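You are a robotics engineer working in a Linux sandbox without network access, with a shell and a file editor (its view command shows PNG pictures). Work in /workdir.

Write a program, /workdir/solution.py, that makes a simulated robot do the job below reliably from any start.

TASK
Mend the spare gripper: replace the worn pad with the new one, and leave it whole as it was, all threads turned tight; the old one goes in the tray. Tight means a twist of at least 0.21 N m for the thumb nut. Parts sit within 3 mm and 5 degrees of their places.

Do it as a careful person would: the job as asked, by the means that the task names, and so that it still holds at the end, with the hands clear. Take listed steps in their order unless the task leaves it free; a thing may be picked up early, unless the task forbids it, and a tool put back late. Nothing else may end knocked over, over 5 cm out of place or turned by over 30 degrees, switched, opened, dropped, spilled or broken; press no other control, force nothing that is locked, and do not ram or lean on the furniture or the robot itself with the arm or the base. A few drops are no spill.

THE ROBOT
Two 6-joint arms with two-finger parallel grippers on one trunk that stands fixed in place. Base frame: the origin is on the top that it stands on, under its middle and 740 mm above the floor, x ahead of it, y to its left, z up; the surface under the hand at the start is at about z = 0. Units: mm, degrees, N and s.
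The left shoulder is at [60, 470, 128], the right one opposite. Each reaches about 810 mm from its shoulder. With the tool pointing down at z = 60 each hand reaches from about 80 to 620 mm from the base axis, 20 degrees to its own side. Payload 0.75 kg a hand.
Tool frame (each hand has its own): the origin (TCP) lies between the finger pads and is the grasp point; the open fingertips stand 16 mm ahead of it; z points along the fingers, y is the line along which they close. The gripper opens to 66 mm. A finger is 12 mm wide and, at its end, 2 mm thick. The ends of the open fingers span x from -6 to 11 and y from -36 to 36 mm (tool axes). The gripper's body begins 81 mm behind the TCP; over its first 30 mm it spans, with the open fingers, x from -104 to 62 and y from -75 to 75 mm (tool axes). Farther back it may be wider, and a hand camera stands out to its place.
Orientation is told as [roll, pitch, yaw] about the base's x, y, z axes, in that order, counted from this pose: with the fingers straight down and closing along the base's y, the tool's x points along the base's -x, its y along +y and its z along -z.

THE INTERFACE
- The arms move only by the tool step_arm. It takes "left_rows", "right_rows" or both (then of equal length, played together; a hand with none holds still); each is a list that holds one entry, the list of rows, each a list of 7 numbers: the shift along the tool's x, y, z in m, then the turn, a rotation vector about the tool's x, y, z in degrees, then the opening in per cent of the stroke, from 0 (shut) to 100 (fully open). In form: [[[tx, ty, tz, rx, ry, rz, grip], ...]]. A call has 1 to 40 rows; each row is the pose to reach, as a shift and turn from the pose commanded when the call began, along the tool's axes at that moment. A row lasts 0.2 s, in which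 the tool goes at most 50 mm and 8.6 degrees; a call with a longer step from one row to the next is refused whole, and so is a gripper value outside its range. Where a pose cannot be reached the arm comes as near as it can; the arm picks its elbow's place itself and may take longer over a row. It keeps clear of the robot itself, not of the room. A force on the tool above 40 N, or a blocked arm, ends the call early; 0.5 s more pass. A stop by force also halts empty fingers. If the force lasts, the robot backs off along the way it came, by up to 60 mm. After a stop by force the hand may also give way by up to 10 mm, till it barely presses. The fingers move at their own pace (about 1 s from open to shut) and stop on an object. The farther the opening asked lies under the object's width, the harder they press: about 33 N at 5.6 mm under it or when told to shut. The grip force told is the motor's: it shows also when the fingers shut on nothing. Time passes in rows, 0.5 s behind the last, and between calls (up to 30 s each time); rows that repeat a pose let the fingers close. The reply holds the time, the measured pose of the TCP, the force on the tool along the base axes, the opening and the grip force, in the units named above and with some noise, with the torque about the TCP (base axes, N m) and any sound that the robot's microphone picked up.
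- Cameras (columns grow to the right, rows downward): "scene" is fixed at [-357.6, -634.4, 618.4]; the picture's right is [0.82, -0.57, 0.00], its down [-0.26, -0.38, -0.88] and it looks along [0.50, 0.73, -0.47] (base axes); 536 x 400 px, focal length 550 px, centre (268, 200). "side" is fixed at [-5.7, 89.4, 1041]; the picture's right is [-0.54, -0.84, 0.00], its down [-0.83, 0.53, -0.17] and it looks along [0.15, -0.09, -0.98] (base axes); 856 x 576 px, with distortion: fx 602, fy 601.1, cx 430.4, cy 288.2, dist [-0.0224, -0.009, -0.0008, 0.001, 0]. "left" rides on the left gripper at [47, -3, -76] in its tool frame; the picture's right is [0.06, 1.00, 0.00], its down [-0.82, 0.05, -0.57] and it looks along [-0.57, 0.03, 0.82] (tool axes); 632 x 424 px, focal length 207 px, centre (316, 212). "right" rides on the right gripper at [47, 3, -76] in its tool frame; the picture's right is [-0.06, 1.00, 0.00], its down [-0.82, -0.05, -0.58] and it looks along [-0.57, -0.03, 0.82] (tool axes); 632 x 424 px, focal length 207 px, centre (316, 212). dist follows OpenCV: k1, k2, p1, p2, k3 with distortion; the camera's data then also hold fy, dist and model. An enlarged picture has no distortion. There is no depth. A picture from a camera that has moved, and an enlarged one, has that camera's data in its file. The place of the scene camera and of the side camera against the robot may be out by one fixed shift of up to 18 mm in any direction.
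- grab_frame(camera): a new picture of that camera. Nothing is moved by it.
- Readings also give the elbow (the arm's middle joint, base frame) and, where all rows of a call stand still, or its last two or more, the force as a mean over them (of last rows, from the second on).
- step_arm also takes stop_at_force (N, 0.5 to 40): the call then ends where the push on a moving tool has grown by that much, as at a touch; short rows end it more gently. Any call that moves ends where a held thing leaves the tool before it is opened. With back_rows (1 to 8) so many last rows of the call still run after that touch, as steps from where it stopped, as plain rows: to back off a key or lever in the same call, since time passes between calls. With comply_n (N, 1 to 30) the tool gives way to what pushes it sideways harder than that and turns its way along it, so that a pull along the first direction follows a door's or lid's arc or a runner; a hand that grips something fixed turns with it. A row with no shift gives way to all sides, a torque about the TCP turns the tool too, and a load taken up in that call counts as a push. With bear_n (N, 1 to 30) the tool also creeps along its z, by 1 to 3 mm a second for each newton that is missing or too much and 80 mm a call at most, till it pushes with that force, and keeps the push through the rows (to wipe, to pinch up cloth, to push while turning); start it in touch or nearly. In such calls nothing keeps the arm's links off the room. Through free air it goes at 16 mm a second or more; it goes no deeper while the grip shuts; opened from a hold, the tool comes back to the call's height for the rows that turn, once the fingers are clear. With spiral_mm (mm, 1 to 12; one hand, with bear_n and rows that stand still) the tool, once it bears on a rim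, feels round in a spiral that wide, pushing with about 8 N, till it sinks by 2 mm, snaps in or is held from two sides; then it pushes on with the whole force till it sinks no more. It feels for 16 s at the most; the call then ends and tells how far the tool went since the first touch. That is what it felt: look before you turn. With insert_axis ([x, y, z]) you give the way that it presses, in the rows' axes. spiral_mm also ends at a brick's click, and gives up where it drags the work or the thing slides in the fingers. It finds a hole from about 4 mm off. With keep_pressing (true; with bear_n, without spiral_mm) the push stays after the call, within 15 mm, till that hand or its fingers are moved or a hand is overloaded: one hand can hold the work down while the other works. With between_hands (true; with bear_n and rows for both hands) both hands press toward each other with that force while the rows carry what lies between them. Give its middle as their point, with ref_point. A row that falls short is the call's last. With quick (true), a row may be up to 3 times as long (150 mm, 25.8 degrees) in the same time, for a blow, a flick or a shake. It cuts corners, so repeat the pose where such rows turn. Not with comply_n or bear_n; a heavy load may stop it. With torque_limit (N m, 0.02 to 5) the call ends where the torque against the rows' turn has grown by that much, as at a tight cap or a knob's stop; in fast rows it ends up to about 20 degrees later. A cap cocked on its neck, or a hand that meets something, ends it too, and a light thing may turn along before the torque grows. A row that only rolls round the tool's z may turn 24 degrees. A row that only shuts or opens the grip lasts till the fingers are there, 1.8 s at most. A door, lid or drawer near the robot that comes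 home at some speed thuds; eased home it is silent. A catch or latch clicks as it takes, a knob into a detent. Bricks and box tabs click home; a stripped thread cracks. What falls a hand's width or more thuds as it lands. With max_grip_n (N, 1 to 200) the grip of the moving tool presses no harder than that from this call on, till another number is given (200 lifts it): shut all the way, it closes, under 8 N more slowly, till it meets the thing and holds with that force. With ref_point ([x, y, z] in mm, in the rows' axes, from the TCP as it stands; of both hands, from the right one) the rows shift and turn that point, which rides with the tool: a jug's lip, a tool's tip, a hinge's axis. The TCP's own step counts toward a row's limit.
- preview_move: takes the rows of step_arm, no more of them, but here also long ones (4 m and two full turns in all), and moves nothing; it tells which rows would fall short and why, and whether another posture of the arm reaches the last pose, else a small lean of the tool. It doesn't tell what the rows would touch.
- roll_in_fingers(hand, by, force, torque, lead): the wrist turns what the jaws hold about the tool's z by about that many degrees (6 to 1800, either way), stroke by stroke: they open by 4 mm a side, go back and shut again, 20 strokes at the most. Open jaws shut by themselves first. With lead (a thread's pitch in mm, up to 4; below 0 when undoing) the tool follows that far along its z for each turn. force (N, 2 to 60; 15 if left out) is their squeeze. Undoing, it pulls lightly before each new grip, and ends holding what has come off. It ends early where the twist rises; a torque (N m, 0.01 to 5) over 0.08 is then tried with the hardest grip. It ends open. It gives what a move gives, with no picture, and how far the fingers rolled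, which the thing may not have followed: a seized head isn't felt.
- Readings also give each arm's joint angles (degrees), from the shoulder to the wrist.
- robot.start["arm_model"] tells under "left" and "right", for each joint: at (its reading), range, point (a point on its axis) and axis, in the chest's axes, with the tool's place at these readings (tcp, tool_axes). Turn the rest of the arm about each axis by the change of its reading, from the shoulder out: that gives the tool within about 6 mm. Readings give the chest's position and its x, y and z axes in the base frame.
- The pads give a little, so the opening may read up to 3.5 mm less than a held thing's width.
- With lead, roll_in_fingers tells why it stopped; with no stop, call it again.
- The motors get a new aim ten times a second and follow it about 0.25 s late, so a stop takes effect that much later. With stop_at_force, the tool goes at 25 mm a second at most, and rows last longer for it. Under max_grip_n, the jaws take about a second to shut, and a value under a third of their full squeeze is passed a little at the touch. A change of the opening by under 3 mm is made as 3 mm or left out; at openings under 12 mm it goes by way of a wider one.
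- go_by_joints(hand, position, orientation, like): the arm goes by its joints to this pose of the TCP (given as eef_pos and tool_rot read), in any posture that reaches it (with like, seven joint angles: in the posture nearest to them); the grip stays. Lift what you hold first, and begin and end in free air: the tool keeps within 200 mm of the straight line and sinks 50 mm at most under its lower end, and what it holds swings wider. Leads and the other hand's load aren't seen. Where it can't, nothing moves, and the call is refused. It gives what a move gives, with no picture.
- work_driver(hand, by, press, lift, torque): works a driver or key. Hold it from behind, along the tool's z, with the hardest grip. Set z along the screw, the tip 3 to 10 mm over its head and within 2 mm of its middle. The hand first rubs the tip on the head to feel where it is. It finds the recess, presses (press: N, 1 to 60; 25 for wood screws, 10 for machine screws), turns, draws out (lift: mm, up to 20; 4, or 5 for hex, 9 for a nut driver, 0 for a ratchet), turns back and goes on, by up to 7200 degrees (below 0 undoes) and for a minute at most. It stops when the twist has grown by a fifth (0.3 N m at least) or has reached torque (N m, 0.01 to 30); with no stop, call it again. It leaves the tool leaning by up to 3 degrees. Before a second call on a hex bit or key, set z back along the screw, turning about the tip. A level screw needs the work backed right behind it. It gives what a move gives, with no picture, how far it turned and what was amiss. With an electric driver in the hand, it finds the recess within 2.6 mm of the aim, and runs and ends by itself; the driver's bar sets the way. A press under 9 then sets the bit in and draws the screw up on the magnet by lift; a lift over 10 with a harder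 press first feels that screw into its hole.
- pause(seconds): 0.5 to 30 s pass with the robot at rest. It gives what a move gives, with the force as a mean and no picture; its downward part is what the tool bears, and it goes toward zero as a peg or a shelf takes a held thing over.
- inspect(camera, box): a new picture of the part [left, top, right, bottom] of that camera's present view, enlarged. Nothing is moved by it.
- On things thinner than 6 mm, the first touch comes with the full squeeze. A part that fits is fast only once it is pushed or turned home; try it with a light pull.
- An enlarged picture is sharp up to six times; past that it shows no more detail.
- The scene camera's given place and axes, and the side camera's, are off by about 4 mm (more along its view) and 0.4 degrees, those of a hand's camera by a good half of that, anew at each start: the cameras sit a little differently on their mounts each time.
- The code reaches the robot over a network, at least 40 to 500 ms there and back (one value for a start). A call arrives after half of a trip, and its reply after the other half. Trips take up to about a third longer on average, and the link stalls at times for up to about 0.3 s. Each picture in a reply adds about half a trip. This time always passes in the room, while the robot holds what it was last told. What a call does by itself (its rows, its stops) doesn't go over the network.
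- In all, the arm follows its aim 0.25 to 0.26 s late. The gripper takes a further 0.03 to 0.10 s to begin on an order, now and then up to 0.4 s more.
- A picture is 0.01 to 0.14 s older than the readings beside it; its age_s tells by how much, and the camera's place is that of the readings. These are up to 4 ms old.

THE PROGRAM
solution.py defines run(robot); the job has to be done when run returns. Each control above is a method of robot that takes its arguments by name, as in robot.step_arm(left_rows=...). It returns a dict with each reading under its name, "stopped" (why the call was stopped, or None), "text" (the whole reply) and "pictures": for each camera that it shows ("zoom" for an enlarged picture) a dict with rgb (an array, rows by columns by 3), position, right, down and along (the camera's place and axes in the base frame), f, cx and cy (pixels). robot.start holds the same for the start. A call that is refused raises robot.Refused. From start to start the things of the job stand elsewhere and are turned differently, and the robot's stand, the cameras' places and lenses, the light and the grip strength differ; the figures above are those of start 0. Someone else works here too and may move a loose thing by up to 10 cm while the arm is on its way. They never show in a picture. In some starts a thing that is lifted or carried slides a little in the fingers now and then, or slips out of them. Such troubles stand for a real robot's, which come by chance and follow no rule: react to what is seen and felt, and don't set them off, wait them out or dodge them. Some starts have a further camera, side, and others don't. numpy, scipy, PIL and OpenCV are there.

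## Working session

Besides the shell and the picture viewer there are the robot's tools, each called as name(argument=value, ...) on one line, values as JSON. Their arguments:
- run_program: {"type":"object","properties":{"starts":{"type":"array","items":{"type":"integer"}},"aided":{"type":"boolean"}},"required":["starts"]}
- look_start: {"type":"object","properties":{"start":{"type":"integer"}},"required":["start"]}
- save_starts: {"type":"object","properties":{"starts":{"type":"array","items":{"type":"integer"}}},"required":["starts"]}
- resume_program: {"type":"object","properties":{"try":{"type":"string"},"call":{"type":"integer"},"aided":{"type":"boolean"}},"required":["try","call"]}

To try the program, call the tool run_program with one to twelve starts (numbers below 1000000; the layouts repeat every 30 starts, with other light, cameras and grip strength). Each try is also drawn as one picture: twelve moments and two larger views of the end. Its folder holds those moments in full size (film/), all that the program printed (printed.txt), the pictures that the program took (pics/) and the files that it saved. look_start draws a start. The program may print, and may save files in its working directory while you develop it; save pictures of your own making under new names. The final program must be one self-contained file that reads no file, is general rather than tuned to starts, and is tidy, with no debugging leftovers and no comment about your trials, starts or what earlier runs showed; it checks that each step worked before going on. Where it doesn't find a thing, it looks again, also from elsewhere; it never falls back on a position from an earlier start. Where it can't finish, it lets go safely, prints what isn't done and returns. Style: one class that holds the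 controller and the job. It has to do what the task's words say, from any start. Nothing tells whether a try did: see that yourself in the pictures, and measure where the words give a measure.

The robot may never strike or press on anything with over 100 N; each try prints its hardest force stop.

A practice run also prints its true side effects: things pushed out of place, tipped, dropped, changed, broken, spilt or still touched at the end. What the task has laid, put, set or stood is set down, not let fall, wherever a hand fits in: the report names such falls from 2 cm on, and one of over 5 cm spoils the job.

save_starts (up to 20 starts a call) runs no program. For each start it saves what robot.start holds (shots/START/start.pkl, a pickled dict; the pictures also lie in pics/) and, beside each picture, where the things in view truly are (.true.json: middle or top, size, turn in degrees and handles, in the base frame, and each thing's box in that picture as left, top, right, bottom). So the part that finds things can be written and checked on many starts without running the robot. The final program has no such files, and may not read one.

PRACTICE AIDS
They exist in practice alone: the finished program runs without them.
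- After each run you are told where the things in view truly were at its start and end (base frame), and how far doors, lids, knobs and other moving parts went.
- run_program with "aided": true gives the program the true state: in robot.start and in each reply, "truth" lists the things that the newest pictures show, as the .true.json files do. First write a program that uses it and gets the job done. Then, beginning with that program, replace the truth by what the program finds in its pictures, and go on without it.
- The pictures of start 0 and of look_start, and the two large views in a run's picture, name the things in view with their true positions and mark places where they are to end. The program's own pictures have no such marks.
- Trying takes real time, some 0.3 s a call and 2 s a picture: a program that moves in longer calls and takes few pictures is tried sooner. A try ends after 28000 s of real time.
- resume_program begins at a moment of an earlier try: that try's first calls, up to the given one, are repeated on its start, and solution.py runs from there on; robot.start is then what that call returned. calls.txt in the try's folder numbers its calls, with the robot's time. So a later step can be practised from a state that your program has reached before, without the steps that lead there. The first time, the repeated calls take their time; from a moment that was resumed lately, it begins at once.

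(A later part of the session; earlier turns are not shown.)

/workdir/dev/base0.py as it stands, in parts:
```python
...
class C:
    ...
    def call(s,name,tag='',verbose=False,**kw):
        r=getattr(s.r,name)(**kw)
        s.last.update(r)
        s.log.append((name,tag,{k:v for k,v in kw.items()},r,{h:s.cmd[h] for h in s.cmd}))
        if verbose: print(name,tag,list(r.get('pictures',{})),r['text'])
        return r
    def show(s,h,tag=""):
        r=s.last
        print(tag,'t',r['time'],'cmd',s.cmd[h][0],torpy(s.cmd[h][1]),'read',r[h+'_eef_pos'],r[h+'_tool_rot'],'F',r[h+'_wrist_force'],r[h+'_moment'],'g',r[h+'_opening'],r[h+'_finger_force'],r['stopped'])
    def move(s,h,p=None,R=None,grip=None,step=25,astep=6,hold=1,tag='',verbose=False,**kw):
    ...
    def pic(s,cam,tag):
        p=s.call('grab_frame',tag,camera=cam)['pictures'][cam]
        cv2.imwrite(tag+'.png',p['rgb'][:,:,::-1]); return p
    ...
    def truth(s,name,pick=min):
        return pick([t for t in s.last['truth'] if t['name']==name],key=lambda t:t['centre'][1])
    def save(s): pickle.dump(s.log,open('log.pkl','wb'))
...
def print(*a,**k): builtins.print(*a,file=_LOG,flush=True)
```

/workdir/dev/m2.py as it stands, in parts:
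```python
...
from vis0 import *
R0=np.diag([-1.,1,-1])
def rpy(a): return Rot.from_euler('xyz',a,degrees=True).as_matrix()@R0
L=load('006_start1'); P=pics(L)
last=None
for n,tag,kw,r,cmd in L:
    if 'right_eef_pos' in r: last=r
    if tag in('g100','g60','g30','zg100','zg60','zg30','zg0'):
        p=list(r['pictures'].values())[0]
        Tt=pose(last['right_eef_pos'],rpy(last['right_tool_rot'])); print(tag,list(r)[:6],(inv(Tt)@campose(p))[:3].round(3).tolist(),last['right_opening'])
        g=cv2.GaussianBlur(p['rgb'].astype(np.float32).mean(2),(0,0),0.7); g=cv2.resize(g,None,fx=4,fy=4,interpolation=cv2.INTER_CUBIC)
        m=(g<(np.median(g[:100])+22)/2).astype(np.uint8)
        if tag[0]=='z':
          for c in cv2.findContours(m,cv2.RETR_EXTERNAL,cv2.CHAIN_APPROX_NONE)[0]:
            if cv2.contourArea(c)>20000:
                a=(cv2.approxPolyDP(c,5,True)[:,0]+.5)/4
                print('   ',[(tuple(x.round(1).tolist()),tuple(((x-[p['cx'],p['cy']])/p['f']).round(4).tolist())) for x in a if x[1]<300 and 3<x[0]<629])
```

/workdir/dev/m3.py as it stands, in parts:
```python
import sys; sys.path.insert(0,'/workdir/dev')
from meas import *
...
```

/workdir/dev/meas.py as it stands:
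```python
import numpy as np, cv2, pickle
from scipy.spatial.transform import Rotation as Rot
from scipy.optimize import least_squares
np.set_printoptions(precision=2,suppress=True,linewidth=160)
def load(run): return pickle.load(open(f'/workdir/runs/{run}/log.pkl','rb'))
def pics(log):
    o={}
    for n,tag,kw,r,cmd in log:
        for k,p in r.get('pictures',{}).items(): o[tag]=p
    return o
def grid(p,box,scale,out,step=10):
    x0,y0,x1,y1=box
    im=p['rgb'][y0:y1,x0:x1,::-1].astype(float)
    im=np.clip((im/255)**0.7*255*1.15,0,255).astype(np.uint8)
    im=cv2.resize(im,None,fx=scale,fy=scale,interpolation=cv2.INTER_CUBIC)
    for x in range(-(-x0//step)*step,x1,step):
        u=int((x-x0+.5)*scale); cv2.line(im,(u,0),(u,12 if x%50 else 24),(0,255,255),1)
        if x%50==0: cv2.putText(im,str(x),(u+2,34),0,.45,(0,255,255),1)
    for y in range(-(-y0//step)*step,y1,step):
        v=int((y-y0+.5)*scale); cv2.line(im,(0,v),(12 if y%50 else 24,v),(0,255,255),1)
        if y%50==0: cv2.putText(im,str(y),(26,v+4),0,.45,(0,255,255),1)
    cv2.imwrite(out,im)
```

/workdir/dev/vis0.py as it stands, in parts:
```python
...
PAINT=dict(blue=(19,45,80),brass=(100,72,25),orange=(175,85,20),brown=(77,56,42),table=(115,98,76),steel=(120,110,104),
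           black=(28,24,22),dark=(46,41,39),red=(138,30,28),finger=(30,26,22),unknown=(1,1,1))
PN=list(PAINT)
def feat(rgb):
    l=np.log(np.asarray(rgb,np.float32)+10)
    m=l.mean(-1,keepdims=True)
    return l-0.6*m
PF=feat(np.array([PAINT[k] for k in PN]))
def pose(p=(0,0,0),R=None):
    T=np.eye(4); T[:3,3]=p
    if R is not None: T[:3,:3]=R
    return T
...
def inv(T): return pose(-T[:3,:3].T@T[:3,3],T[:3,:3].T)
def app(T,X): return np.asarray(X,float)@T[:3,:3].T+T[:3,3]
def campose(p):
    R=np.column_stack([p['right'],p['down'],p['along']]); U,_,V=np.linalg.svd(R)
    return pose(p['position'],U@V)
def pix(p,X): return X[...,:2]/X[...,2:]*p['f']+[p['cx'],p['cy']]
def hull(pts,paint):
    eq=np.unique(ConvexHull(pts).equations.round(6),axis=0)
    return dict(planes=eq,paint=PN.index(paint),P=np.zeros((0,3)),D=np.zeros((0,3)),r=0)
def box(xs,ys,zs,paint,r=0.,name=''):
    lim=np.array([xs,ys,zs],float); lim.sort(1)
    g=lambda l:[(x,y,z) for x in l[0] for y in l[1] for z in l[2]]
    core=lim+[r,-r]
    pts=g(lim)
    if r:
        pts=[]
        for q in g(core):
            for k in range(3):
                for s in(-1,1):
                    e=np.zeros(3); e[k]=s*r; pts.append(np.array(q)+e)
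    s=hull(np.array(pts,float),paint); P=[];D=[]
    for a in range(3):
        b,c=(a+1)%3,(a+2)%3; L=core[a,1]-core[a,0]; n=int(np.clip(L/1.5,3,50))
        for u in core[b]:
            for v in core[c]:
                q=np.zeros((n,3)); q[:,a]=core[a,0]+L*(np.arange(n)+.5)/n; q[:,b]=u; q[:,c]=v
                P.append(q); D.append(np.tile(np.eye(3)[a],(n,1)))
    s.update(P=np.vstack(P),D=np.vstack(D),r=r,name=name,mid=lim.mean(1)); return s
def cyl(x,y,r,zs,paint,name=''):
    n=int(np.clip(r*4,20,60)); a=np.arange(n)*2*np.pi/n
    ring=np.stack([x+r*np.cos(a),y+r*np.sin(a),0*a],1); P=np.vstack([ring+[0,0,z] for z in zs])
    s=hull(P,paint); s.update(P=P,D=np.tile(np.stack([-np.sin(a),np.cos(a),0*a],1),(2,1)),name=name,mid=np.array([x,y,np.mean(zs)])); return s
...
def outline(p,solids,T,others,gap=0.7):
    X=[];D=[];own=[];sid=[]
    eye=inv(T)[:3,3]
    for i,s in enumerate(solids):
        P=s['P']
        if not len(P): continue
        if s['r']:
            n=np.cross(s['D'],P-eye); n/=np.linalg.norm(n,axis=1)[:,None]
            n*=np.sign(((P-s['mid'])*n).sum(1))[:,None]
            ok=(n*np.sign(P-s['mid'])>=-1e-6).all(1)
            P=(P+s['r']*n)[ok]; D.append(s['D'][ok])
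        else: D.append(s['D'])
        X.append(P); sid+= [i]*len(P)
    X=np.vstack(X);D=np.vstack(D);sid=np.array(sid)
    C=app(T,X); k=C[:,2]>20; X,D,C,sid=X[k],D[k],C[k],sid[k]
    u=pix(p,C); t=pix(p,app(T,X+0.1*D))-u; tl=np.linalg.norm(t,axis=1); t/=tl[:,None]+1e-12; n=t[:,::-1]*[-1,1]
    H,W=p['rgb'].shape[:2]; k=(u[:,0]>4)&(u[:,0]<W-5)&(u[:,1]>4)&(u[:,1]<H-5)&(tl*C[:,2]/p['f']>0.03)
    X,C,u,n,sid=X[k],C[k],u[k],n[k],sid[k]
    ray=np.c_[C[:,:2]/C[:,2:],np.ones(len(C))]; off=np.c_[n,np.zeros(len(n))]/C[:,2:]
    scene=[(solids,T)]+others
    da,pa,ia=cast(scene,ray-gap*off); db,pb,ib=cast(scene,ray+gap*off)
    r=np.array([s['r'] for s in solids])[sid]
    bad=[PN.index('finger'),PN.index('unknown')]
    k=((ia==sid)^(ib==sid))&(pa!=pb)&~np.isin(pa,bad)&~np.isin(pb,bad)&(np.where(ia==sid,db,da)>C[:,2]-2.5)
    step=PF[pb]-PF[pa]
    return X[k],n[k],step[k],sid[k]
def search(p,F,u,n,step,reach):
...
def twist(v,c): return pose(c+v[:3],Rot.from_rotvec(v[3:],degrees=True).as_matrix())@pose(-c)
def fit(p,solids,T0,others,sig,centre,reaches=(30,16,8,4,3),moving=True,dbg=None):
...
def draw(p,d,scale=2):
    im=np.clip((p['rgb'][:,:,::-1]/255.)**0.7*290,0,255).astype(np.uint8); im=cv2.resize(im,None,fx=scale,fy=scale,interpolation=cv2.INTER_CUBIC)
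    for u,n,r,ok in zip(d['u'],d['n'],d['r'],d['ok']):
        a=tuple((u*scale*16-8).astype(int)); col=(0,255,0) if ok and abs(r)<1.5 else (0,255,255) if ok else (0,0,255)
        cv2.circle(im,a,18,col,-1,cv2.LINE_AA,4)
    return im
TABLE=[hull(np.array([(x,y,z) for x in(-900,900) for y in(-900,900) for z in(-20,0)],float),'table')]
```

View /workdir/pics/a.png

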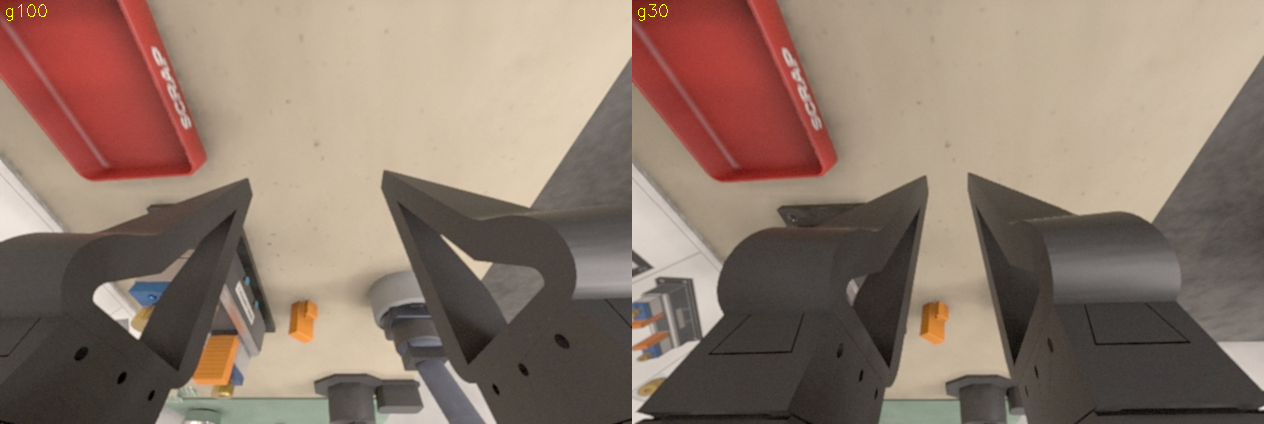

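```bash
cd /workdir; python3 - <<'E'
s=open('dev/vis0.py').read()
s=s.replace("n=int(np.clip(L/1.5,3,50))","n=COUNT.setdefault((name,a),int(np.clip(L/1.5,3,50))) if name else int(np.clip(L/1.5,3,50))")
s=s.replace("n=int(np.clip(r*4,20,60));","n=COUNT.setdefault(name,int(np.clip(r*4,20,60)));")
s=s.replace("PN=list(PAINT)","PN=list(PAINT); COUNT={}; LAST={}")
s=s.replace("X=[];D=[];own=[];sid=[]","X=[];D=[];own=[];sid=[];base=0")
s=s.replace("        if not len(P): continue\n","        if not len(P): continue\n        ii=base+np.arange(len(P)); base+=len(P)\n")
s=s.replace("P=(P+s['r']*n)[ok]; D.append(s['D'][ok])","P=(P+s['r']*n)[ok]; D.append(s['D'][ok]); ii=ii[ok]")
s=s.replace("X.append(P); sid+=","own.append(ii); X.append(P); sid+=")
s=s.replace("sid=np.array(sid)\n","sid=np.array(sid); own=np.concatenate(own)\n")
s=s.replace("X,D,C,sid=X[k],D[k],C[k],sid[k]","X,D,C,sid=X[k],D[k],C[k],sid[k]; own=own[k]")
s=s.replace("X,C,u,n,sid=X[k],C[k],u[k],n[k],sid[k]","X,C,u,n,sid=X[k],C[k],u[k],n[k],sid[k]; own=own[k]")
s=s.replace("    step=PF[pb]-PF[pa]\n","    step=PF[pb]-PF[pa]; LAST['own']=own[k]\n")
s+='''
R0=np.diag([-1.,1,-1])
def rpy(a): return Rot.from_euler('xyz',a,degrees=True).as_matrix()@R0
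def fingers(opening):
    o=[]
    for s in(-1,1):
        for pts in([(6,-.7,17.5),(-7.5,-.7,17.5),(6,2.8,17.5),(-7.5,2.8,17.5),(-36,7,-54),(-36,35,-54),(17,3.5,-25),(17,22,-25),(17,7,-54),(17,35,-54)],
                   [(x,y,z) for x in(-30,27) for y in(7.5,34) for z in(-47,-70)]):
            q=np.array(pts,float); q[:,1]=s*(q[:,1]+opening/2); o.append(hull(q,'finger'))
    return o
def annotate(log):
    P={}; last={}
    for n,tag,kw,r,cmd in log:
        last.update(r)
        for k,p in r.get('pictures',{}).items():
            p['cam']=h=kw.get('camera')
            if h in('left','right'): p['tool']=pose(last[h+'_eef_pos'],rpy(last[h+'_tool_rot'])); p['opening']=last[h+'_opening']
            P[tag]=p
    return P
'''
open('dev/vis0.py','w').write(s)
E
cat > dev/ba.py <<'E'
import sys; sys.path.insert(0,'/workdir/dev')
from meas import *
from vis0 import *
def bundle(views,G,build,groups,rounds=(10,6,4,3,3),show=None):
    """views: list of dict(p,T0,grp,centre,others(T)->list,build?)"""
    keys=list(G); g0=np.array([G[k] for k in keys],float); ng=len(keys); x=np.r_[g0,np.zeros(6*len(groups))]; gl=list(groups)
    sig=np.r_[np.full(ng,3.),np.concatenate([groups[k] for k in gl])]; x0=x.copy()
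    def Tof(v,x): i=ng+6*gl.index(v['grp']); return v['T0']@twist(x[i:i+6],np.array([0,0,90.]))
    for reach in rounds:
        obs=[]
        kinds={v.get('kind') for v in views}
        allP=lambda x,k:np.vstack([s['P'] for s in build(dict(zip(keys,x[:ng])),k)])
        P0={k:allP(x,k) for k in kinds}; dP={k:np.stack([allP(x+0.01*np.eye(len(x))[i],k)-P0[k] for i in range(ng)],2)/0.01 for k in kinds}; xg=x[:ng].copy()
        for v in views:
            p=v['p']; T=Tof(v,x); S=build(dict(zip(keys,x[:ng])),v.get('kind'))
            X,n,step,sid=outline(p,S,T,v['others'](T)); own=LAST['own']
            u=pix(p,app(T,X)); rr=reach*v.get('rs',1); s,g=search(p,feat(p['rgb']),u,n,step,rr)
            sc=np.minimum(g,0.25)*np.exp(-0.5*(s/(0.9*rr))**2)+0.01*g
            j=np.clip(sc.argmax(1),1,len(s)-2); i=np.arange(len(j))
            for _ in range(4): j=np.clip(j+(g[i,j+1]>g[i,j])*1-(g[i,j-1]>g[i,j])*1,1,len(s)-2)
            a,b,c=g[i,j-1],g[i,j],g[i,j+1]; ok=(b>0.035)&(b>=a)&(b>=c)
            d=s[j]+0.25*(a-c)/np.where(ok,a-2*b+c-1e-9,-1)
            obs.append(dict(X=X,n=n,goal=((u+n*d[:,None])*n).sum(1),ok=ok,dP=dP[v.get('kind')][own],sid=sid,rs=v.get('rs',1)))
        def res(x): return [((pix(v['p'],app(Tof(v,x),o['X']+o['dP']@(x[:ng]-xg)))*o['n']).sum(1)-o['goal'])/o['rs'] for v,o in zip(views,obs)]
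        ok=np.concatenate([o['ok'] for o in obs])
        for k in range(4):
            r=np.concatenate(res(x)); J=np.stack([(np.concatenate(res(x+1e-3*e))-r)/1e-3 for e in np.eye(len(x))],1)
            c=max(reach/2.5*0.75**k,0.7); w=ok/(1+(r/c)**2)**2/(3*c)**2
            H=J.T@(J*w[:,None])+np.diag(1/sig**2); x=x-np.linalg.solve(H,J.T@(w*r)+(x-x0)/sig**2)
    sd=np.sqrt(np.diag(np.linalg.inv(H)))
    print({k:(round(float(a),2),round(float(b),2)) for k,a,b in zip(keys,x,sd)})
    for i,k in enumerate(gl): print(k,x[ng+6*i:ng+6*i+6],sd[ng+6*i:ng+6*i+6])
    for v,o,r in zip(views,obs,res(x)):
        v['T']=Tof(v,x); v['dbg']=dict(u=pix(v['p'],app(v['T'],o['X']+o['dP']@(x[:ng]-xg))),n=o['n'],r=r*1.5,ok=o['ok'])
    return dict(zip(keys,x))
E
cat > dev/m4.py <<'E'
from ba import *
P=annotate(load('006_start1'))
G=dict(bx=50,by=52,bz=8,dx=35,dy=30,dz=52,ri=24,ro=33,rz=58,ry=28,jx=18,jy=26,nz=105,pb=39.5,pf=60.5,wb=39.5,wf=60.5,wx=20,wz=114,nr=15)
def build(g,kind=None):
    o=[box((-g['bx'],g['bx']),(-g['by'],196+g['by']),(0,g['bz']),'black',name='base'),box((-g['dx'],g['dx']),(-g['dy'],196+g['dy']),(g['bz'],g['dz']),'dark',r=3,name='body')]
    for s in(1,-1):
        y=lambda a,b:(98-s*(98-a),98-s*(98-b)); c=98-s*98
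        o+=[box((-18,18),y(-26,38),(88,98),'blue',name='keeper'),cyl(0,c,g['nr'],(g['nz'],116),'brass',name='nut'),
         box((-g['wx'],g['wx']),y(g['wb'],g['wf']),(62,g['wz']),'brown',r=2,name='pad') if s>0 else box((-20,20),y(g['pb'],g['pf']),(62,114),'orange',r=2,name='pad'),
         box((-g['jx'],g['jx']),y(-g['jy'],38),(g['dz'],88),'steel',name='jaw'),box((s*g['ri'],s*g['ro']),(-g['ry'],196+g['ry']),(g['dz'],g['rz']),'steel',name='rail')]
    return o
views=[];groups={}
F=pose([270,-128,0]); S=build(G)
def oth(p): 
    if 'tool' in p: return lambda T:[(TABLE,T),(fingers(p['opening']),inv(campose(p))@p['tool']@pose([-1.3,0,1]))]
    return lambda T:[(TABLE,T)]
for grp,names in [('scene',['F2scene','F1scene','F3scene']),('side',['F2side','F1side','F3side'])]+[('v%d'%k,['v%d'%k,'zv%d'%k]) for k in range(7)]:
    p=P[names[0]]; T0=inv(campose(p))@F; d={}; hand=grp[0]=='v'
    T,q=fit(p,S,T0,oth(p)(T0),[10,10,10,3,3,3] if hand else [15,15,15,.4,.4,.4],[0,0,100],reaches=(24,16,12,8,4,3) if hand else (40,24,16,12,8,4,3),dbg=d); print(grp,q,d['v'])
    E=campose(p)@T
    groups[grp]=[3,3,3,1,1,1]
    for n in names: views.append(dict(p=P[n],T0=inv(campose(P[n]))@E,grp=grp,others=oth(P[n]),name=n,rs=1 if n[0]=='v' else 1.5))
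g=bundle(views,G,build,groups)
for v in views:
    if v['name'][0]=='v':
        E=campose(v['p'])@v['T']@inv(F); Tt=inv(E)@v['p']['tool']; D=inv(v['p']['tool'])@Tt
        print(v['name'],'true tool in read tool',D[:3,3],Rot.from_matrix(D[:3,:3]).as_rotvec(degrees=True))
V={v['name']:v for v in views}
ims=[cv2.resize(draw(V[n]['p'],V[n]['dbg'],2),(800,560),interpolation=cv2.INTER_AREA) for n in['F1scene','F1side','zv0','v3']]
cv2.imwrite('/workdir/pics/a.png',np.vstack([np.hstack(ims[:2]),np.hstack(ims[2:])]))
E
cd dev; time python3 m4.py
```

```text
scene 0.8134270101483216 [ 4.89 -0.04 11.25 -0.26 -0.19 -0.13]
side 0.6691519105312209 [-1.64  1.37 10.   -0.16  0.04  0.11]
v0 0.8229908443540183 [ 0.68  6.77 -2.36 -0.19 -0.26 -1.02]
v1 0.7211634904714143 [ 1.9   8.05 -2.93 -0.04 -0.18 -1.03]
v2 0.7436208991494532 [-0.42  6.45 -2.03 -0.4  -0.22 -1.03]
v3 0.7722772277227723 [ 3.78  2.17 -0.54  0.32 -0.67 -0.47]
v4 0.7783094098883573 [ 3.22  0.52 -3.67 -0.3   0.28 -1.01]
v5 0.7764589515331355 [-4.59  2.43 -2.33 -0.27  0.03 -1.11]
v6 0.768160741885626 [-3.43  4.24 -2.14  0.13  1.28 -1.42]
{'bx': (49.57, 0.1), 'by': (52.01, 0.11), 'bz': (9.62, 0.29), 'dx': (35.54, 0.07), 'dy': (30.32, 0.13), 'dz': (57.53, 0.17), 'ri': (21.86, 0.05), 'ro': (33.39, 0.04), 'rz': (57.67, 0.18), 'ry': (28.2, 0.1), 'jx': (20.19, 0.07), 'jy': (25.87, 0.12), 'nz': (104.64, 0.24), 'pb': (38.94, 0.16), 'pf': (60.43, 0.11), 'wb': (40.32, 0.13), 'wf': (60.3, 0.09), 'wx': (19.87, 0.07), 'wz': (114.61, 0.18), 'nr': (14.81, 0.05)}
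scene [-0.09  0.12  0.16 -0.08  0.21 -0.  ] [0.35 0.34 0.47 0.08 0.13 0.06]
side [ 0.15  0.01 -0.95 -0.02  0.31 -0.  ] [0.1  0.05 0.47 0.05 0.07 0.02]
v0 [-0.13 -0.2   0.2   0.12  0.02  0.03] [0.08 0.12 0.24 0.09 0.09 0.07]
v1 [-0.31 -1.02  0.64 -0.07 -0.1   0.04] [0.08 0.22 0.26 0.1  0.1  0.06]
v2 [-0.28 -0.22 -0.03  0.13 -0.02  0.03] [0.07 0.1  0.28 0.12 0.09 0.06]
v3 [-0.09 -0.08 -0.61 -0.02  0.11 -0.29] [0.2  0.11 0.37 0.13 0.22 0.11]
v4 [-0.03 -0.26  0.34 -0.1  -1.06  0.01] [0.15 0.1  0.34 0.12 0.16 0.08]
v5 [-0.19  0.14  0.26  0.03 -0.1   0.13] [0.12 0.12 0.28 0.11 0.13 0.05]
v6 [-0.24  0.35 -0.24 -0.12 -0.48  0.05] [0.17 0.11 0.3  0.11 0.23 0.1 ]
v0 true tool in read tool [ 6.62  0.12 -2.11] [-0.24 -0.07 -0.99]
v1 true tool in read tool [ 7.17  0.2  -2.11] [-0.27 -0.11 -0.99]
v2 true tool in read tool [ 6.55 -0.12 -2.26] [-0.24 -0.27 -1.  ]
v3 true tool in read tool [ 3.78 -1.19 -1.56] [ 0.09  0.62 -0.77]
v4 true tool in read tool [ 3.74 -1.58 -3.03] [-0.05  0.76 -1.09]
v5 true tool in read tool [ 4.34  2.19 -2.27] [ 0.22 -0.09 -0.99]
v6 true tool in read tool [ 3.37  1.97 -3.08] [ 0.4   0.71 -1.35]
real	0m8.269s
user	0m13.923s
sys	0m0.207s
```

View /workdir/pics/a.png

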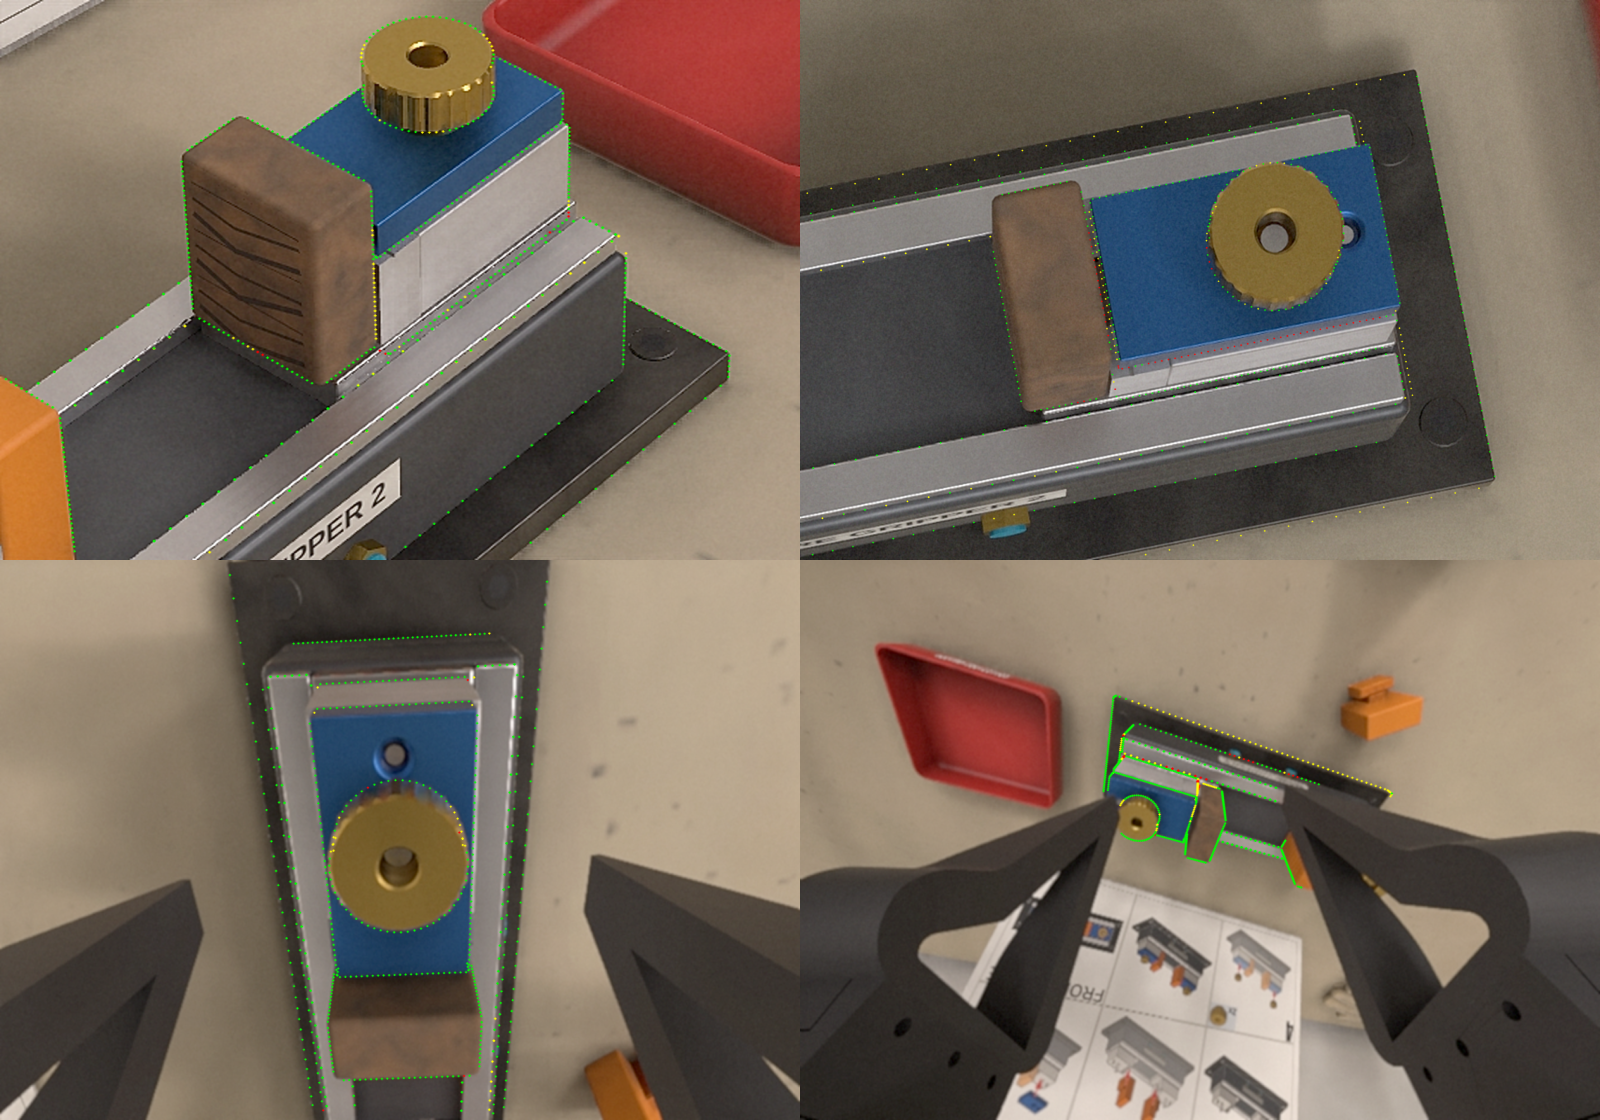

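```bash
cd /workdir; cat > dev/e4.py <<'E'
def run(robot):
    c=C(robot); h='right'
    N=np.array(c.truth('thumb nut')['centre'])
    c.move('left',[250,380,280],rpy([0,0,-30]))
    c.move(h,[N[0],N[1],260],rpy([0,0,90]))
    c.move(h,[N[0],N[1],160])
    rng=np.random.default_rng(1); P0=np.array([N[0],N[1],160.])
    k=0
    for ax in range(3):
        for d in [-8,-6,-4,-2,0,2,4,6,8,6,4,2,0,-2,-4,-6,-8,0]:
            c.move(h,P0+np.eye(3)[ax]*d,hold=1,tag='s')
            if d in(-8,8,0): c.pic(h,'p%d'%k); k+=1
    for ax in range(3):
        for d in [-2,-1.5,-1,-.5,0,.5,1,1.5,2,1.5,1,.5,0,-.5,-1,-1.5,-2,0]:
            c.move(h,P0,rpy(np.eye(3)[ax]*d+[0,0,90]),hold=1,tag='r')
            if d in(-2,2): c.pic(h,'p%d'%k); k+=1
    c.move(h,P0+[0,0,20]); c.move(h,P0,hold=0)
    for i in range(8): c.call('pause',seconds=0.5 if i<4 else 3,tag='w'); c.show(h)
    for y in(150,120,60,30,90):
        c.move(h,R=rpy([0,0,y]),tag='y'); c.pic(h,'p%d'%k); k+=1
    c.log.append(('start','start',{},{k:v for k,v in robot.start.items() if k!='pictures'},{}))
    c.save()
E
cat dev/base0.py dev/e4.py > solution.py
```

```text
(no output)
```

run_program(starts=[3,10], aided=true)

```text
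start 3: the program ran to its end; ended at 157 s after 158 calls; force stops 0; side effects: none; picture: runs/007_start3/film.png
truly, at the start (base frame, mm): finger pad middle [270.0, 24.0, 88.0], turned 90.0 degrees; pad keeper middle [270.0, 62.0, 93.0], turned 90.0 degrees; new pad middle [176.0, 156.0, 26.0], turned 47.0 degrees; pad keeper middle [270.0, -122.0, 93.0], turned -90.0 degrees; thumb nut middle [270.0, 68.0, 107.0], turned -90.0 degrees; thumb nut middle [270.0, -128.0, 107.0], turned -90.0 degrees; worn pad middle [270.0, -84.0, 88.0], turned -90.0 degrees; scrap tray top [237.0, -306.0, 4.0], turned -81.0 degrees; leaflet middle [470.0, -114.0, 133.0], turned -93.0 degrees; tray middle [237.0, -306.0, 15.0], turned -81.0 degrees
truly, at the end (base frame, mm): finger pad middle [270.0, 24.0, 88.0], turned 90.0 degrees; pad keeper middle [270.0, 62.0, 93.0], turned 90.0 degrees; new pad middle [176.0, 156.0, 26.0], turned 47.0 degrees; pad keeper middle [270.0, -122.0, 93.0], turned -90.0 degrees; thumb nut middle [270.0, 68.0, 107.0], turned -90.0 degrees; thumb nut middle [270.0, -128.0, 107.0], turned -90.0 degrees; worn pad middle [270.0, -84.0, 88.0], turned -90.0 degrees; scrap tray top [237.0, -306.0, 4.0], turned -81.0 degrees; leaflet middle [470.0, -114.0, 133.0], turned -93.0 degrees; tray middle [237.0, -306.0, 15.0], turned -81.0 degrees; work gloves middle [602.0, 409.0, 13.0], turned -102.0 degrees

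start 10: the program ran to its end; ended at 155 s after 158 calls; force stops 0; side effects: none; picture: runs/007_start10/film.png
truly, at the start (base frame, mm): finger pad middle [220.0, 74.0, 88.0], turned 90.0 degrees; pad keeper middle [220.0, 112.0, 93.0], turned 90.0 degrees; new pad middle [124.0, 178.0, 26.0], turned -94.0 degrees; pad keeper middle [220.0, -72.0, 93.0], turned -90.0 degrees; thumb nut middle [220.0, 118.0, 107.0], turned -90.0 degrees; thumb nut middle [220.0, -78.0, 107.0], turned -90.0 degrees; worn pad middle [220.0, -34.0, 88.0], turned -90.0 degrees; scrap tray top [122.0, -177.0, 4.0], turned -56.0 degrees; leaflet middle [453.0, -9.0, 133.0], turned -92.0 degrees; tray middle [122.0, -177.0, 15.0], turned -56.0 degrees
truly, at the end (base frame, mm): finger pad middle [220.0, 74.0, 88.0], turned 90.0 degrees; pad keeper middle [220.0, 112.0, 93.0], turned 90.0 degrees; new pad middle [124.0, 178.0, 26.0], turned -94.0 degrees; pad keeper middle [220.0, -72.0, 93.0], turned -90.0 degrees; thumb nut middle [220.0, 118.0, 107.0], turned -90.0 degrees; thumb nut middle [220.0, -78.0, 107.0], turned -90.0 degrees; worn pad middle [220.0, -34.0, 88.0], turned -90.0 degrees; scrap tray top [122.0, -177.0, 4.0], turned -56.0 degrees; tray middle [122.0, -177.0, 15.0], turned -56.0 degrees; leaflet middle [453.0, -9.0, 133.0], turned -92.0 degrees; work gloves middle [552.0, 459.0, 13.0], turned -102.0 degrees
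```

```bash
cd /workdir; python3 -c "import matplotlib" ; cat >> dev/vis0.py <<'E'
def fk(m,q):
    T=np.eye(4); J=[]; ax=[]
    for i in(0,1,3,4,5,6):
        a=np.array(m['axis'][i]); pt=np.array(m['point'][i])+[0,0,128]
        ax.append((T[:3,:3]@a,app(T,pt)))
        T=T@pose(pt,Rot.from_rotvec(a/np.linalg.norm(a)*(q[i]-m['at'][i]),degrees=True).as_matrix())@pose(-pt)
    T=T@pose(np.array(m['tcp'])+[0,0,128],np.array(m['tool_axes']).T)
    J=np.array([np.r_[np.cross(a,T[:3,3]-p)*np.pi/180,a] for a,p in ax]).T
    return T,J
def diff(A,B): return np.r_[A[:3,3]-B[:3,3],Rot.from_matrix(A[:3,:3]@B[:3,:3].T).as_rotvec(degrees=True)]
def fixture(parts=('keeper','nut','pad')):
    o=[box((-50,50),(-52,248),(0,9),'black',name='base'),box((-35.5,35.5),(-30,226),(9,56),'dark',r=3,name='body')]
    for s in(1,-1):
        y=lambda a,b:(98-s*(98-a),98-s*(98-b)); c=98-s*98
        x=[box((-18,18),y(-26,38),(88,98),'blue',name='keeper'),cyl(0,c,14.9,(104.5,116),'brass',name='nut'),
         box((-20,20),y(40,60.5),(62,114),'brown' if s>0 else 'orange',r=2,name='pad')]
        o+=[k for k in x if s<0 or k['name'] in parts]
        o+=[box((-20,20),y(-26,38),(56,88),'steel',name='jaw'),box((s*22,s*33.5),(-28,224),(56,58),'steel',name='rail')]
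    return o
E
cat > dev/plot.py <<'E'
import cv2,numpy as np
def panel(series,title,w=600,h=220):
    im=np.full((h,w,3),255,np.uint8); al=np.concatenate([np.asarray(s,float) for s in series]); lo,hi=np.nanmin(al),np.nanmax(al); hi+=1e-6
    for s,col in zip(series,[(200,0,0),(0,0,220),(0,150,0),(0,0,0)]):
        pts=np.c_[np.linspace(45,w-5,len(s)),h-10-(np.array(s)-lo)/(hi-lo)*(h-30)].astype(np.int32); cv2.polylines(im,[pts],False,col,1,cv2.LINE_AA)
    cv2.putText(im,title,(50,14),0,.5,(0,0,0)); cv2.putText(im,'%.2f'%hi,(0,24),0,.4,(0,0,0)); cv2.putText(im,'%.2f'%lo,(0,h-8),0,.4,(0,0,0)); return im
E
cat > dev/m5.py <<'E'
from ba import *
from plot import panel
cols=[]
for run,N in(('007_start3',[270,-128,0]),('007_start10',[220,-78,0])):
    L=load(run); m=L[-1][3]['arm_model']['right']; last={}; rows=[]; ref=None; S=fixture(); F=pose(N)
    for n,tag,kw,r,cmd in L[:-1]:
        last.update(r); R=pose(last['right_eef_pos'],rpy(last['right_tool_rot'])); T,J=fk(m,last['right_joint angles'])
        if tag in('s','r','w'):
            if ref is None: ref=pose(N[:2]+[160],rpy([0,0,90])); print('fk err',diff(T,R))
            rows.append(np.r_[np.linalg.solve(J,diff(pose(*cmd['right']),ref)),np.linalg.solve(J,diff(R,ref))])
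        if n=='grab_frame':
            p=r['pictures']['right']; T0=inv(campose(p))@F; d={}
            T,q=fit(p,S,T0,[(TABLE,T0),(fingers(66),inv(campose(p))@R)],[10,10,10,3,3,3],[0,0,100],reaches=(24,16,12,8,4,3,3),dbg=d)
            E=campose(p)@T@inv(F); print(tag,'%.2f'%q,diff(inv(E)@R,R),np.linalg.solve(J,diff(inv(E)@R,R)))
    rows=np.array(rows); cols.append(np.vstack([panel([rows[:,j],rows[:,6+j]],'joint %d cmd(blue) read(red)'%j,800,170) for j in range(6)]))
cv2.imwrite('/workdir/pics/a.png',np.hstack(cols))
E
cd dev; python3 m5.py
```

```text
fk err [-0.52 -0.19 -0.23 -0.03  0.03 -0.  ]
p0 0.88 [ 1.57 -5.89  0.48 -0.66  1.16 -5.05] [-0.96 -0.05 -0.03  0.68  1.25  3.96]
p1 0.88 [ 1.48 -5.83  0.96 -0.67  1.12 -5.07] [-0.92 -0.06 -0.1   0.63  1.33  4.02]
p2 0.89 [ 0.99 -5.73  1.1  -0.59  1.04 -5.07] [-0.83 -0.14 -0.02  0.58  1.24  4.13]
p3 0.88 [ 1.27 -5.7   0.85 -0.65  1.02 -5.1 ] [-0.84 -0.09 -0.05  0.53  1.24  4.16]
p4 0.88 [ 1.62 -5.81  0.94 -0.68  1.13 -5.01] [-0.96 -0.04 -0.12  0.69  1.34  3.91]
p5 0.88 [ 1.23 -5.87  1.07 -0.65  1.08 -5.03] [-0.89 -0.11 -0.05  0.62  1.3   4.02]
p6 0.89 [ 1.26 -5.64  0.91 -0.7   1.04 -5.09] [-0.86 -0.05 -0.1   0.57  1.31  4.1 ]
p7 0.88 [ 1.05 -5.71  0.83 -0.65  1.07 -5.06] [-0.84 -0.09 -0.04  0.58  1.27  4.11]
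p8 0.88 [ 1.05 -5.82  0.9  -0.57  1.06 -5.07] [-0.85 -0.17  0.06  0.62  1.17  4.1 ]
p9 0.88 [ 1.45 -5.71  0.8  -0.59  1.02 -5.07] [-0.9  -0.11 -0.    0.62  1.17  4.04]
p10 0.88 [ 1.25 -5.69  0.78 -0.69  1.06 -5.09] [-0.88 -0.05 -0.08  0.6   1.29  4.08]
p11 0.87 [ 1.09 -5.83  0.78 -0.63  1.07 -5.08] [-0.86 -0.12  0.01  0.59  1.23  4.1 ]
p12 0.88 [ 1.33 -5.93  0.84 -0.65  1.09 -5.12] [-0.87 -0.09 -0.05  0.55  1.29  4.14]
p13 0.88 [ 1.34 -5.75  0.89 -0.69  1.04 -5.06] [-0.87 -0.06 -0.08  0.56  1.3   4.08]
p14 0.87 [ 1.15 -5.84  0.79 -0.63  1.04 -5.06] [-0.88 -0.12  0.02  0.61  1.2   4.07]
p15 0.88 [ 1.13 -5.72  1.04 -0.59  1.08 -5.08] [-0.86 -0.12 -0.04  0.6   1.25  4.11]
p16 0.88 [ 1.25 -5.79  0.9  -0.62  1.1  -5.07] [-0.86 -0.1  -0.05  0.58  1.27  4.08]
p17 0.88 [ 1.05 -5.71  0.79 -0.68  1.07 -5.07] [-0.85 -0.08 -0.04  0.6   1.28  4.1 ]
p18 0.89 [ 1.31 -5.71  0.89 -0.5   1.02 -5.08] [-0.87 -0.09 -0.07  0.61  1.26  4.05]
p19 0.88 [ 1.32 -5.84  1.02 -0.75  1.12 -5.04] [-0.91 -0.09 -0.05  0.62  1.29  4.05]
p20 0.88 [ 1.23 -5.87  0.78 -0.51  1.07 -5.08] [-0.89 -0.1  -0.03  0.65  1.25  4.02]
p21 0.89 [ 1.19 -5.72  0.73 -0.67  1.24 -5.05] [-0.88 -0.07 -0.06  0.64  1.29  4.06]
p22 0.88 [ 1.13 -5.84  1.19 -0.62  0.88 -5.09] [-0.86 -0.15 -0.01  0.58  1.23  4.11]
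p23 0.88 [ 1.42 -5.65  0.74 -0.65  1.24 -5.04] [-0.9  -0.05 -0.09  0.64  1.3   4.03]
p24 0.88 [ 1.   -5.76  0.97 -0.66  1.09 -5.06] [-0.85 -0.1  -0.05  0.61  1.31  4.09]
p25 0.88 [ 1.27 -5.89  0.91 -0.62  1.06 -5.08] [-0.89 -0.11 -0.02  0.6   1.25  4.07]
p26 0.88 [ 1.2  -5.6   0.93 -0.63  1.07 -5.06] [-0.87 -0.08 -0.08  0.62  1.27  4.07]
p27 0.78 [ 1.64 -3.57  0.64 -0.95  0.8  -5.11] [-0.56  0.39 -0.66  0.19  1.53  4.51]
p28 0.87 [ 1.39 -5.02  0.82 -0.66  0.84 -5.19] [-0.73 -0.03 -0.12  0.38  1.17  4.38]
p29 0.88 [ 0.73 -6.44  0.59 -0.4   1.14 -5.06] [-0.95 -0.36  0.37  0.77  0.94  3.97]
p30 0.88 [-0.12 -5.61  0.73 -0.64  1.19 -5.03] [-0.74 -0.16  0.08  0.7   1.27  4.15]
p31 0.88 [ 1.28 -5.72  0.92 -0.65  1.09 -5.06] [-0.88 -0.07 -0.08  0.61  1.29  4.07]
fk err [ 0.36 -0.24  0.12 -0.02  0.05 -0.06]
p0 0.87 [ 3.88  8.81 -3.63 -0.25 -3.83  2.79] [ 1.68  1.17 -0.95 -3.72 -1.38 -0.47]
p1 0.86 [ 3.31  8.53 -3.63 -0.27 -3.93  2.7 ] [ 1.79  1.06 -0.79 -3.81 -1.46 -0.27]
p2 0.88 [ 3.27  8.44 -3.13 -0.31 -4.03  2.63] [ 1.84  0.97 -0.75 -3.88 -1.49 -0.18]
p3 0.87 [ 3.52  8.47 -3.03 -0.33 -4.05  2.63] [ 1.82  1.02 -0.84 -3.92 -1.41 -0.18]
p4 0.85 [ 3.34  8.72 -3.33 -0.22 -3.97  2.74] [ 1.8   1.05 -0.83 -3.84 -1.46 -0.28]
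p5 0.86 [ 3.32  8.68 -3.24 -0.27 -3.9   2.68] [ 1.78  1.08 -0.9  -3.78 -1.37 -0.26]
p6 0.85 [ 3.48  8.5  -3.2  -0.38 -3.9   2.76] [ 1.8   1.1  -0.92 -3.83 -1.29 -0.28]
p7 0.86 [ 3.34  8.49 -3.2  -0.38 -3.95  2.69] [ 1.82  1.08 -0.88 -3.86 -1.33 -0.24]
p8 0.87 [ 3.36  8.56 -3.27 -0.32 -4.04  2.61] [ 1.82  1.04 -0.84 -3.91 -1.42 -0.2 ]
p9 0.87 [ 3.44  8.57 -3.21 -0.41 -4.01  2.67] [ 1.83  1.11 -0.96 -3.92 -1.27 -0.2 ]
p10 0.84 [ 3.55  8.96 -3.29 -0.38 -3.9   2.77] [ 1.81  1.2  -1.04 -3.82 -1.27 -0.28]
p11 0.85 [ 3.39  8.4  -3.19 -0.32 -3.92  2.67] [ 1.79  1.04 -0.83 -3.8  -1.38 -0.26]
p12 0.86 [ 3.43  8.58 -2.9  -0.34 -3.94  2.69] [ 1.78  1.07 -0.93 -3.83 -1.31 -0.26]
p13 0.86 [ 3.55  8.81 -2.98 -0.37 -3.91  2.7 ] [ 1.79  1.15 -1.04 -3.82 -1.23 -0.26]
p14 0.86 [ 3.46  8.42 -3.24 -0.31 -3.96  2.6 ] [ 1.79  1.03 -0.82 -3.83 -1.41 -0.26]
p15 0.86 [ 3.34  8.69 -3.16 -0.32 -4.    2.6 ] [ 1.82  1.06 -0.87 -3.87 -1.4  -0.19]
p16 0.85 [ 3.55  8.57 -3.16 -0.33 -3.95  2.71] [ 1.77  1.08 -0.89 -3.84 -1.37 -0.29]
p17 0.85 [ 3.53  8.62 -3.18 -0.34 -3.95  2.68] [ 1.8   1.1  -0.92 -3.84 -1.34 -0.24]
p18 0.85 [ 3.35  8.87 -2.78 -0.31 -3.93  2.74] [ 1.79  1.08 -0.89 -3.82 -1.36 -0.27]
p19 0.86 [ 3.55  8.4  -3.68 -0.31 -3.98  2.62] [ 1.8   1.07 -0.88 -3.84 -1.41 -0.26]
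p20 0.86 [ 3.53  8.8  -2.57 -0.31 -3.95  2.72] [ 1.77  1.07 -0.93 -3.85 -1.31 -0.26]
p21 0.85 [ 3.31  8.71 -3.23 -0.3  -3.98  2.73] [ 1.81  1.08 -0.9  -3.85 -1.4  -0.27]
p22 0.87 [ 3.41  8.15 -3.43 -0.28 -3.99  2.62] [ 1.81  0.95 -0.68 -3.86 -1.51 -0.2 ]
p23 0.86 [ 3.32  8.61 -3.08 -0.35 -3.93  2.72] [ 1.79  1.1  -0.95 -3.83 -1.3  -0.28]
p24 0.83 [ 3.47  8.52 -3.12 -0.32 -3.92  2.66] [ 1.78  1.07 -0.89 -3.81 -1.35 -0.28]
p25 0.86 [ 3.46  8.72 -3.36 -0.31 -3.99  2.6 ] [ 1.81  1.08 -0.87 -3.86 -1.42 -0.18]
p26 0.86 [ 3.52  8.41 -3.08 -0.33 -3.91  2.64] [ 1.77  1.06 -0.9  -3.8  -1.32 -0.29]
p27 0.82 [ 0.98 11.41 -4.3  -0.74 -4.    2.26] [ 2.35  1.68 -1.53 -4.04 -0.95  0.73]
p28 0.86 [ 1.69  9.69 -3.61 -0.39 -4.57  2.72] [ 2.36  1.04 -0.77 -4.44 -1.62  0.35]
p29 0.84 [ 4.55  7.46 -3.26 -0.33 -3.65  2.67] [ 1.48  1.04 -0.84 -3.55 -1.26 -0.63]
p30 0.85 [ 4.11  6.74 -3.67 -0.49 -3.35  2.72] [ 1.38  1.06 -0.79 -3.34 -1.08 -0.81]
p31 0.86 [ 3.66  8.69 -3.28 -0.34 -3.92  2.63] [ 1.77  1.13 -0.96 -3.81 -1.32 -0.27]Traceback (most recent call last):
  File "<string>", line 1, in <module>
    import matplotlib
ModuleNotFoundError: No module named 'matplotlib'
```

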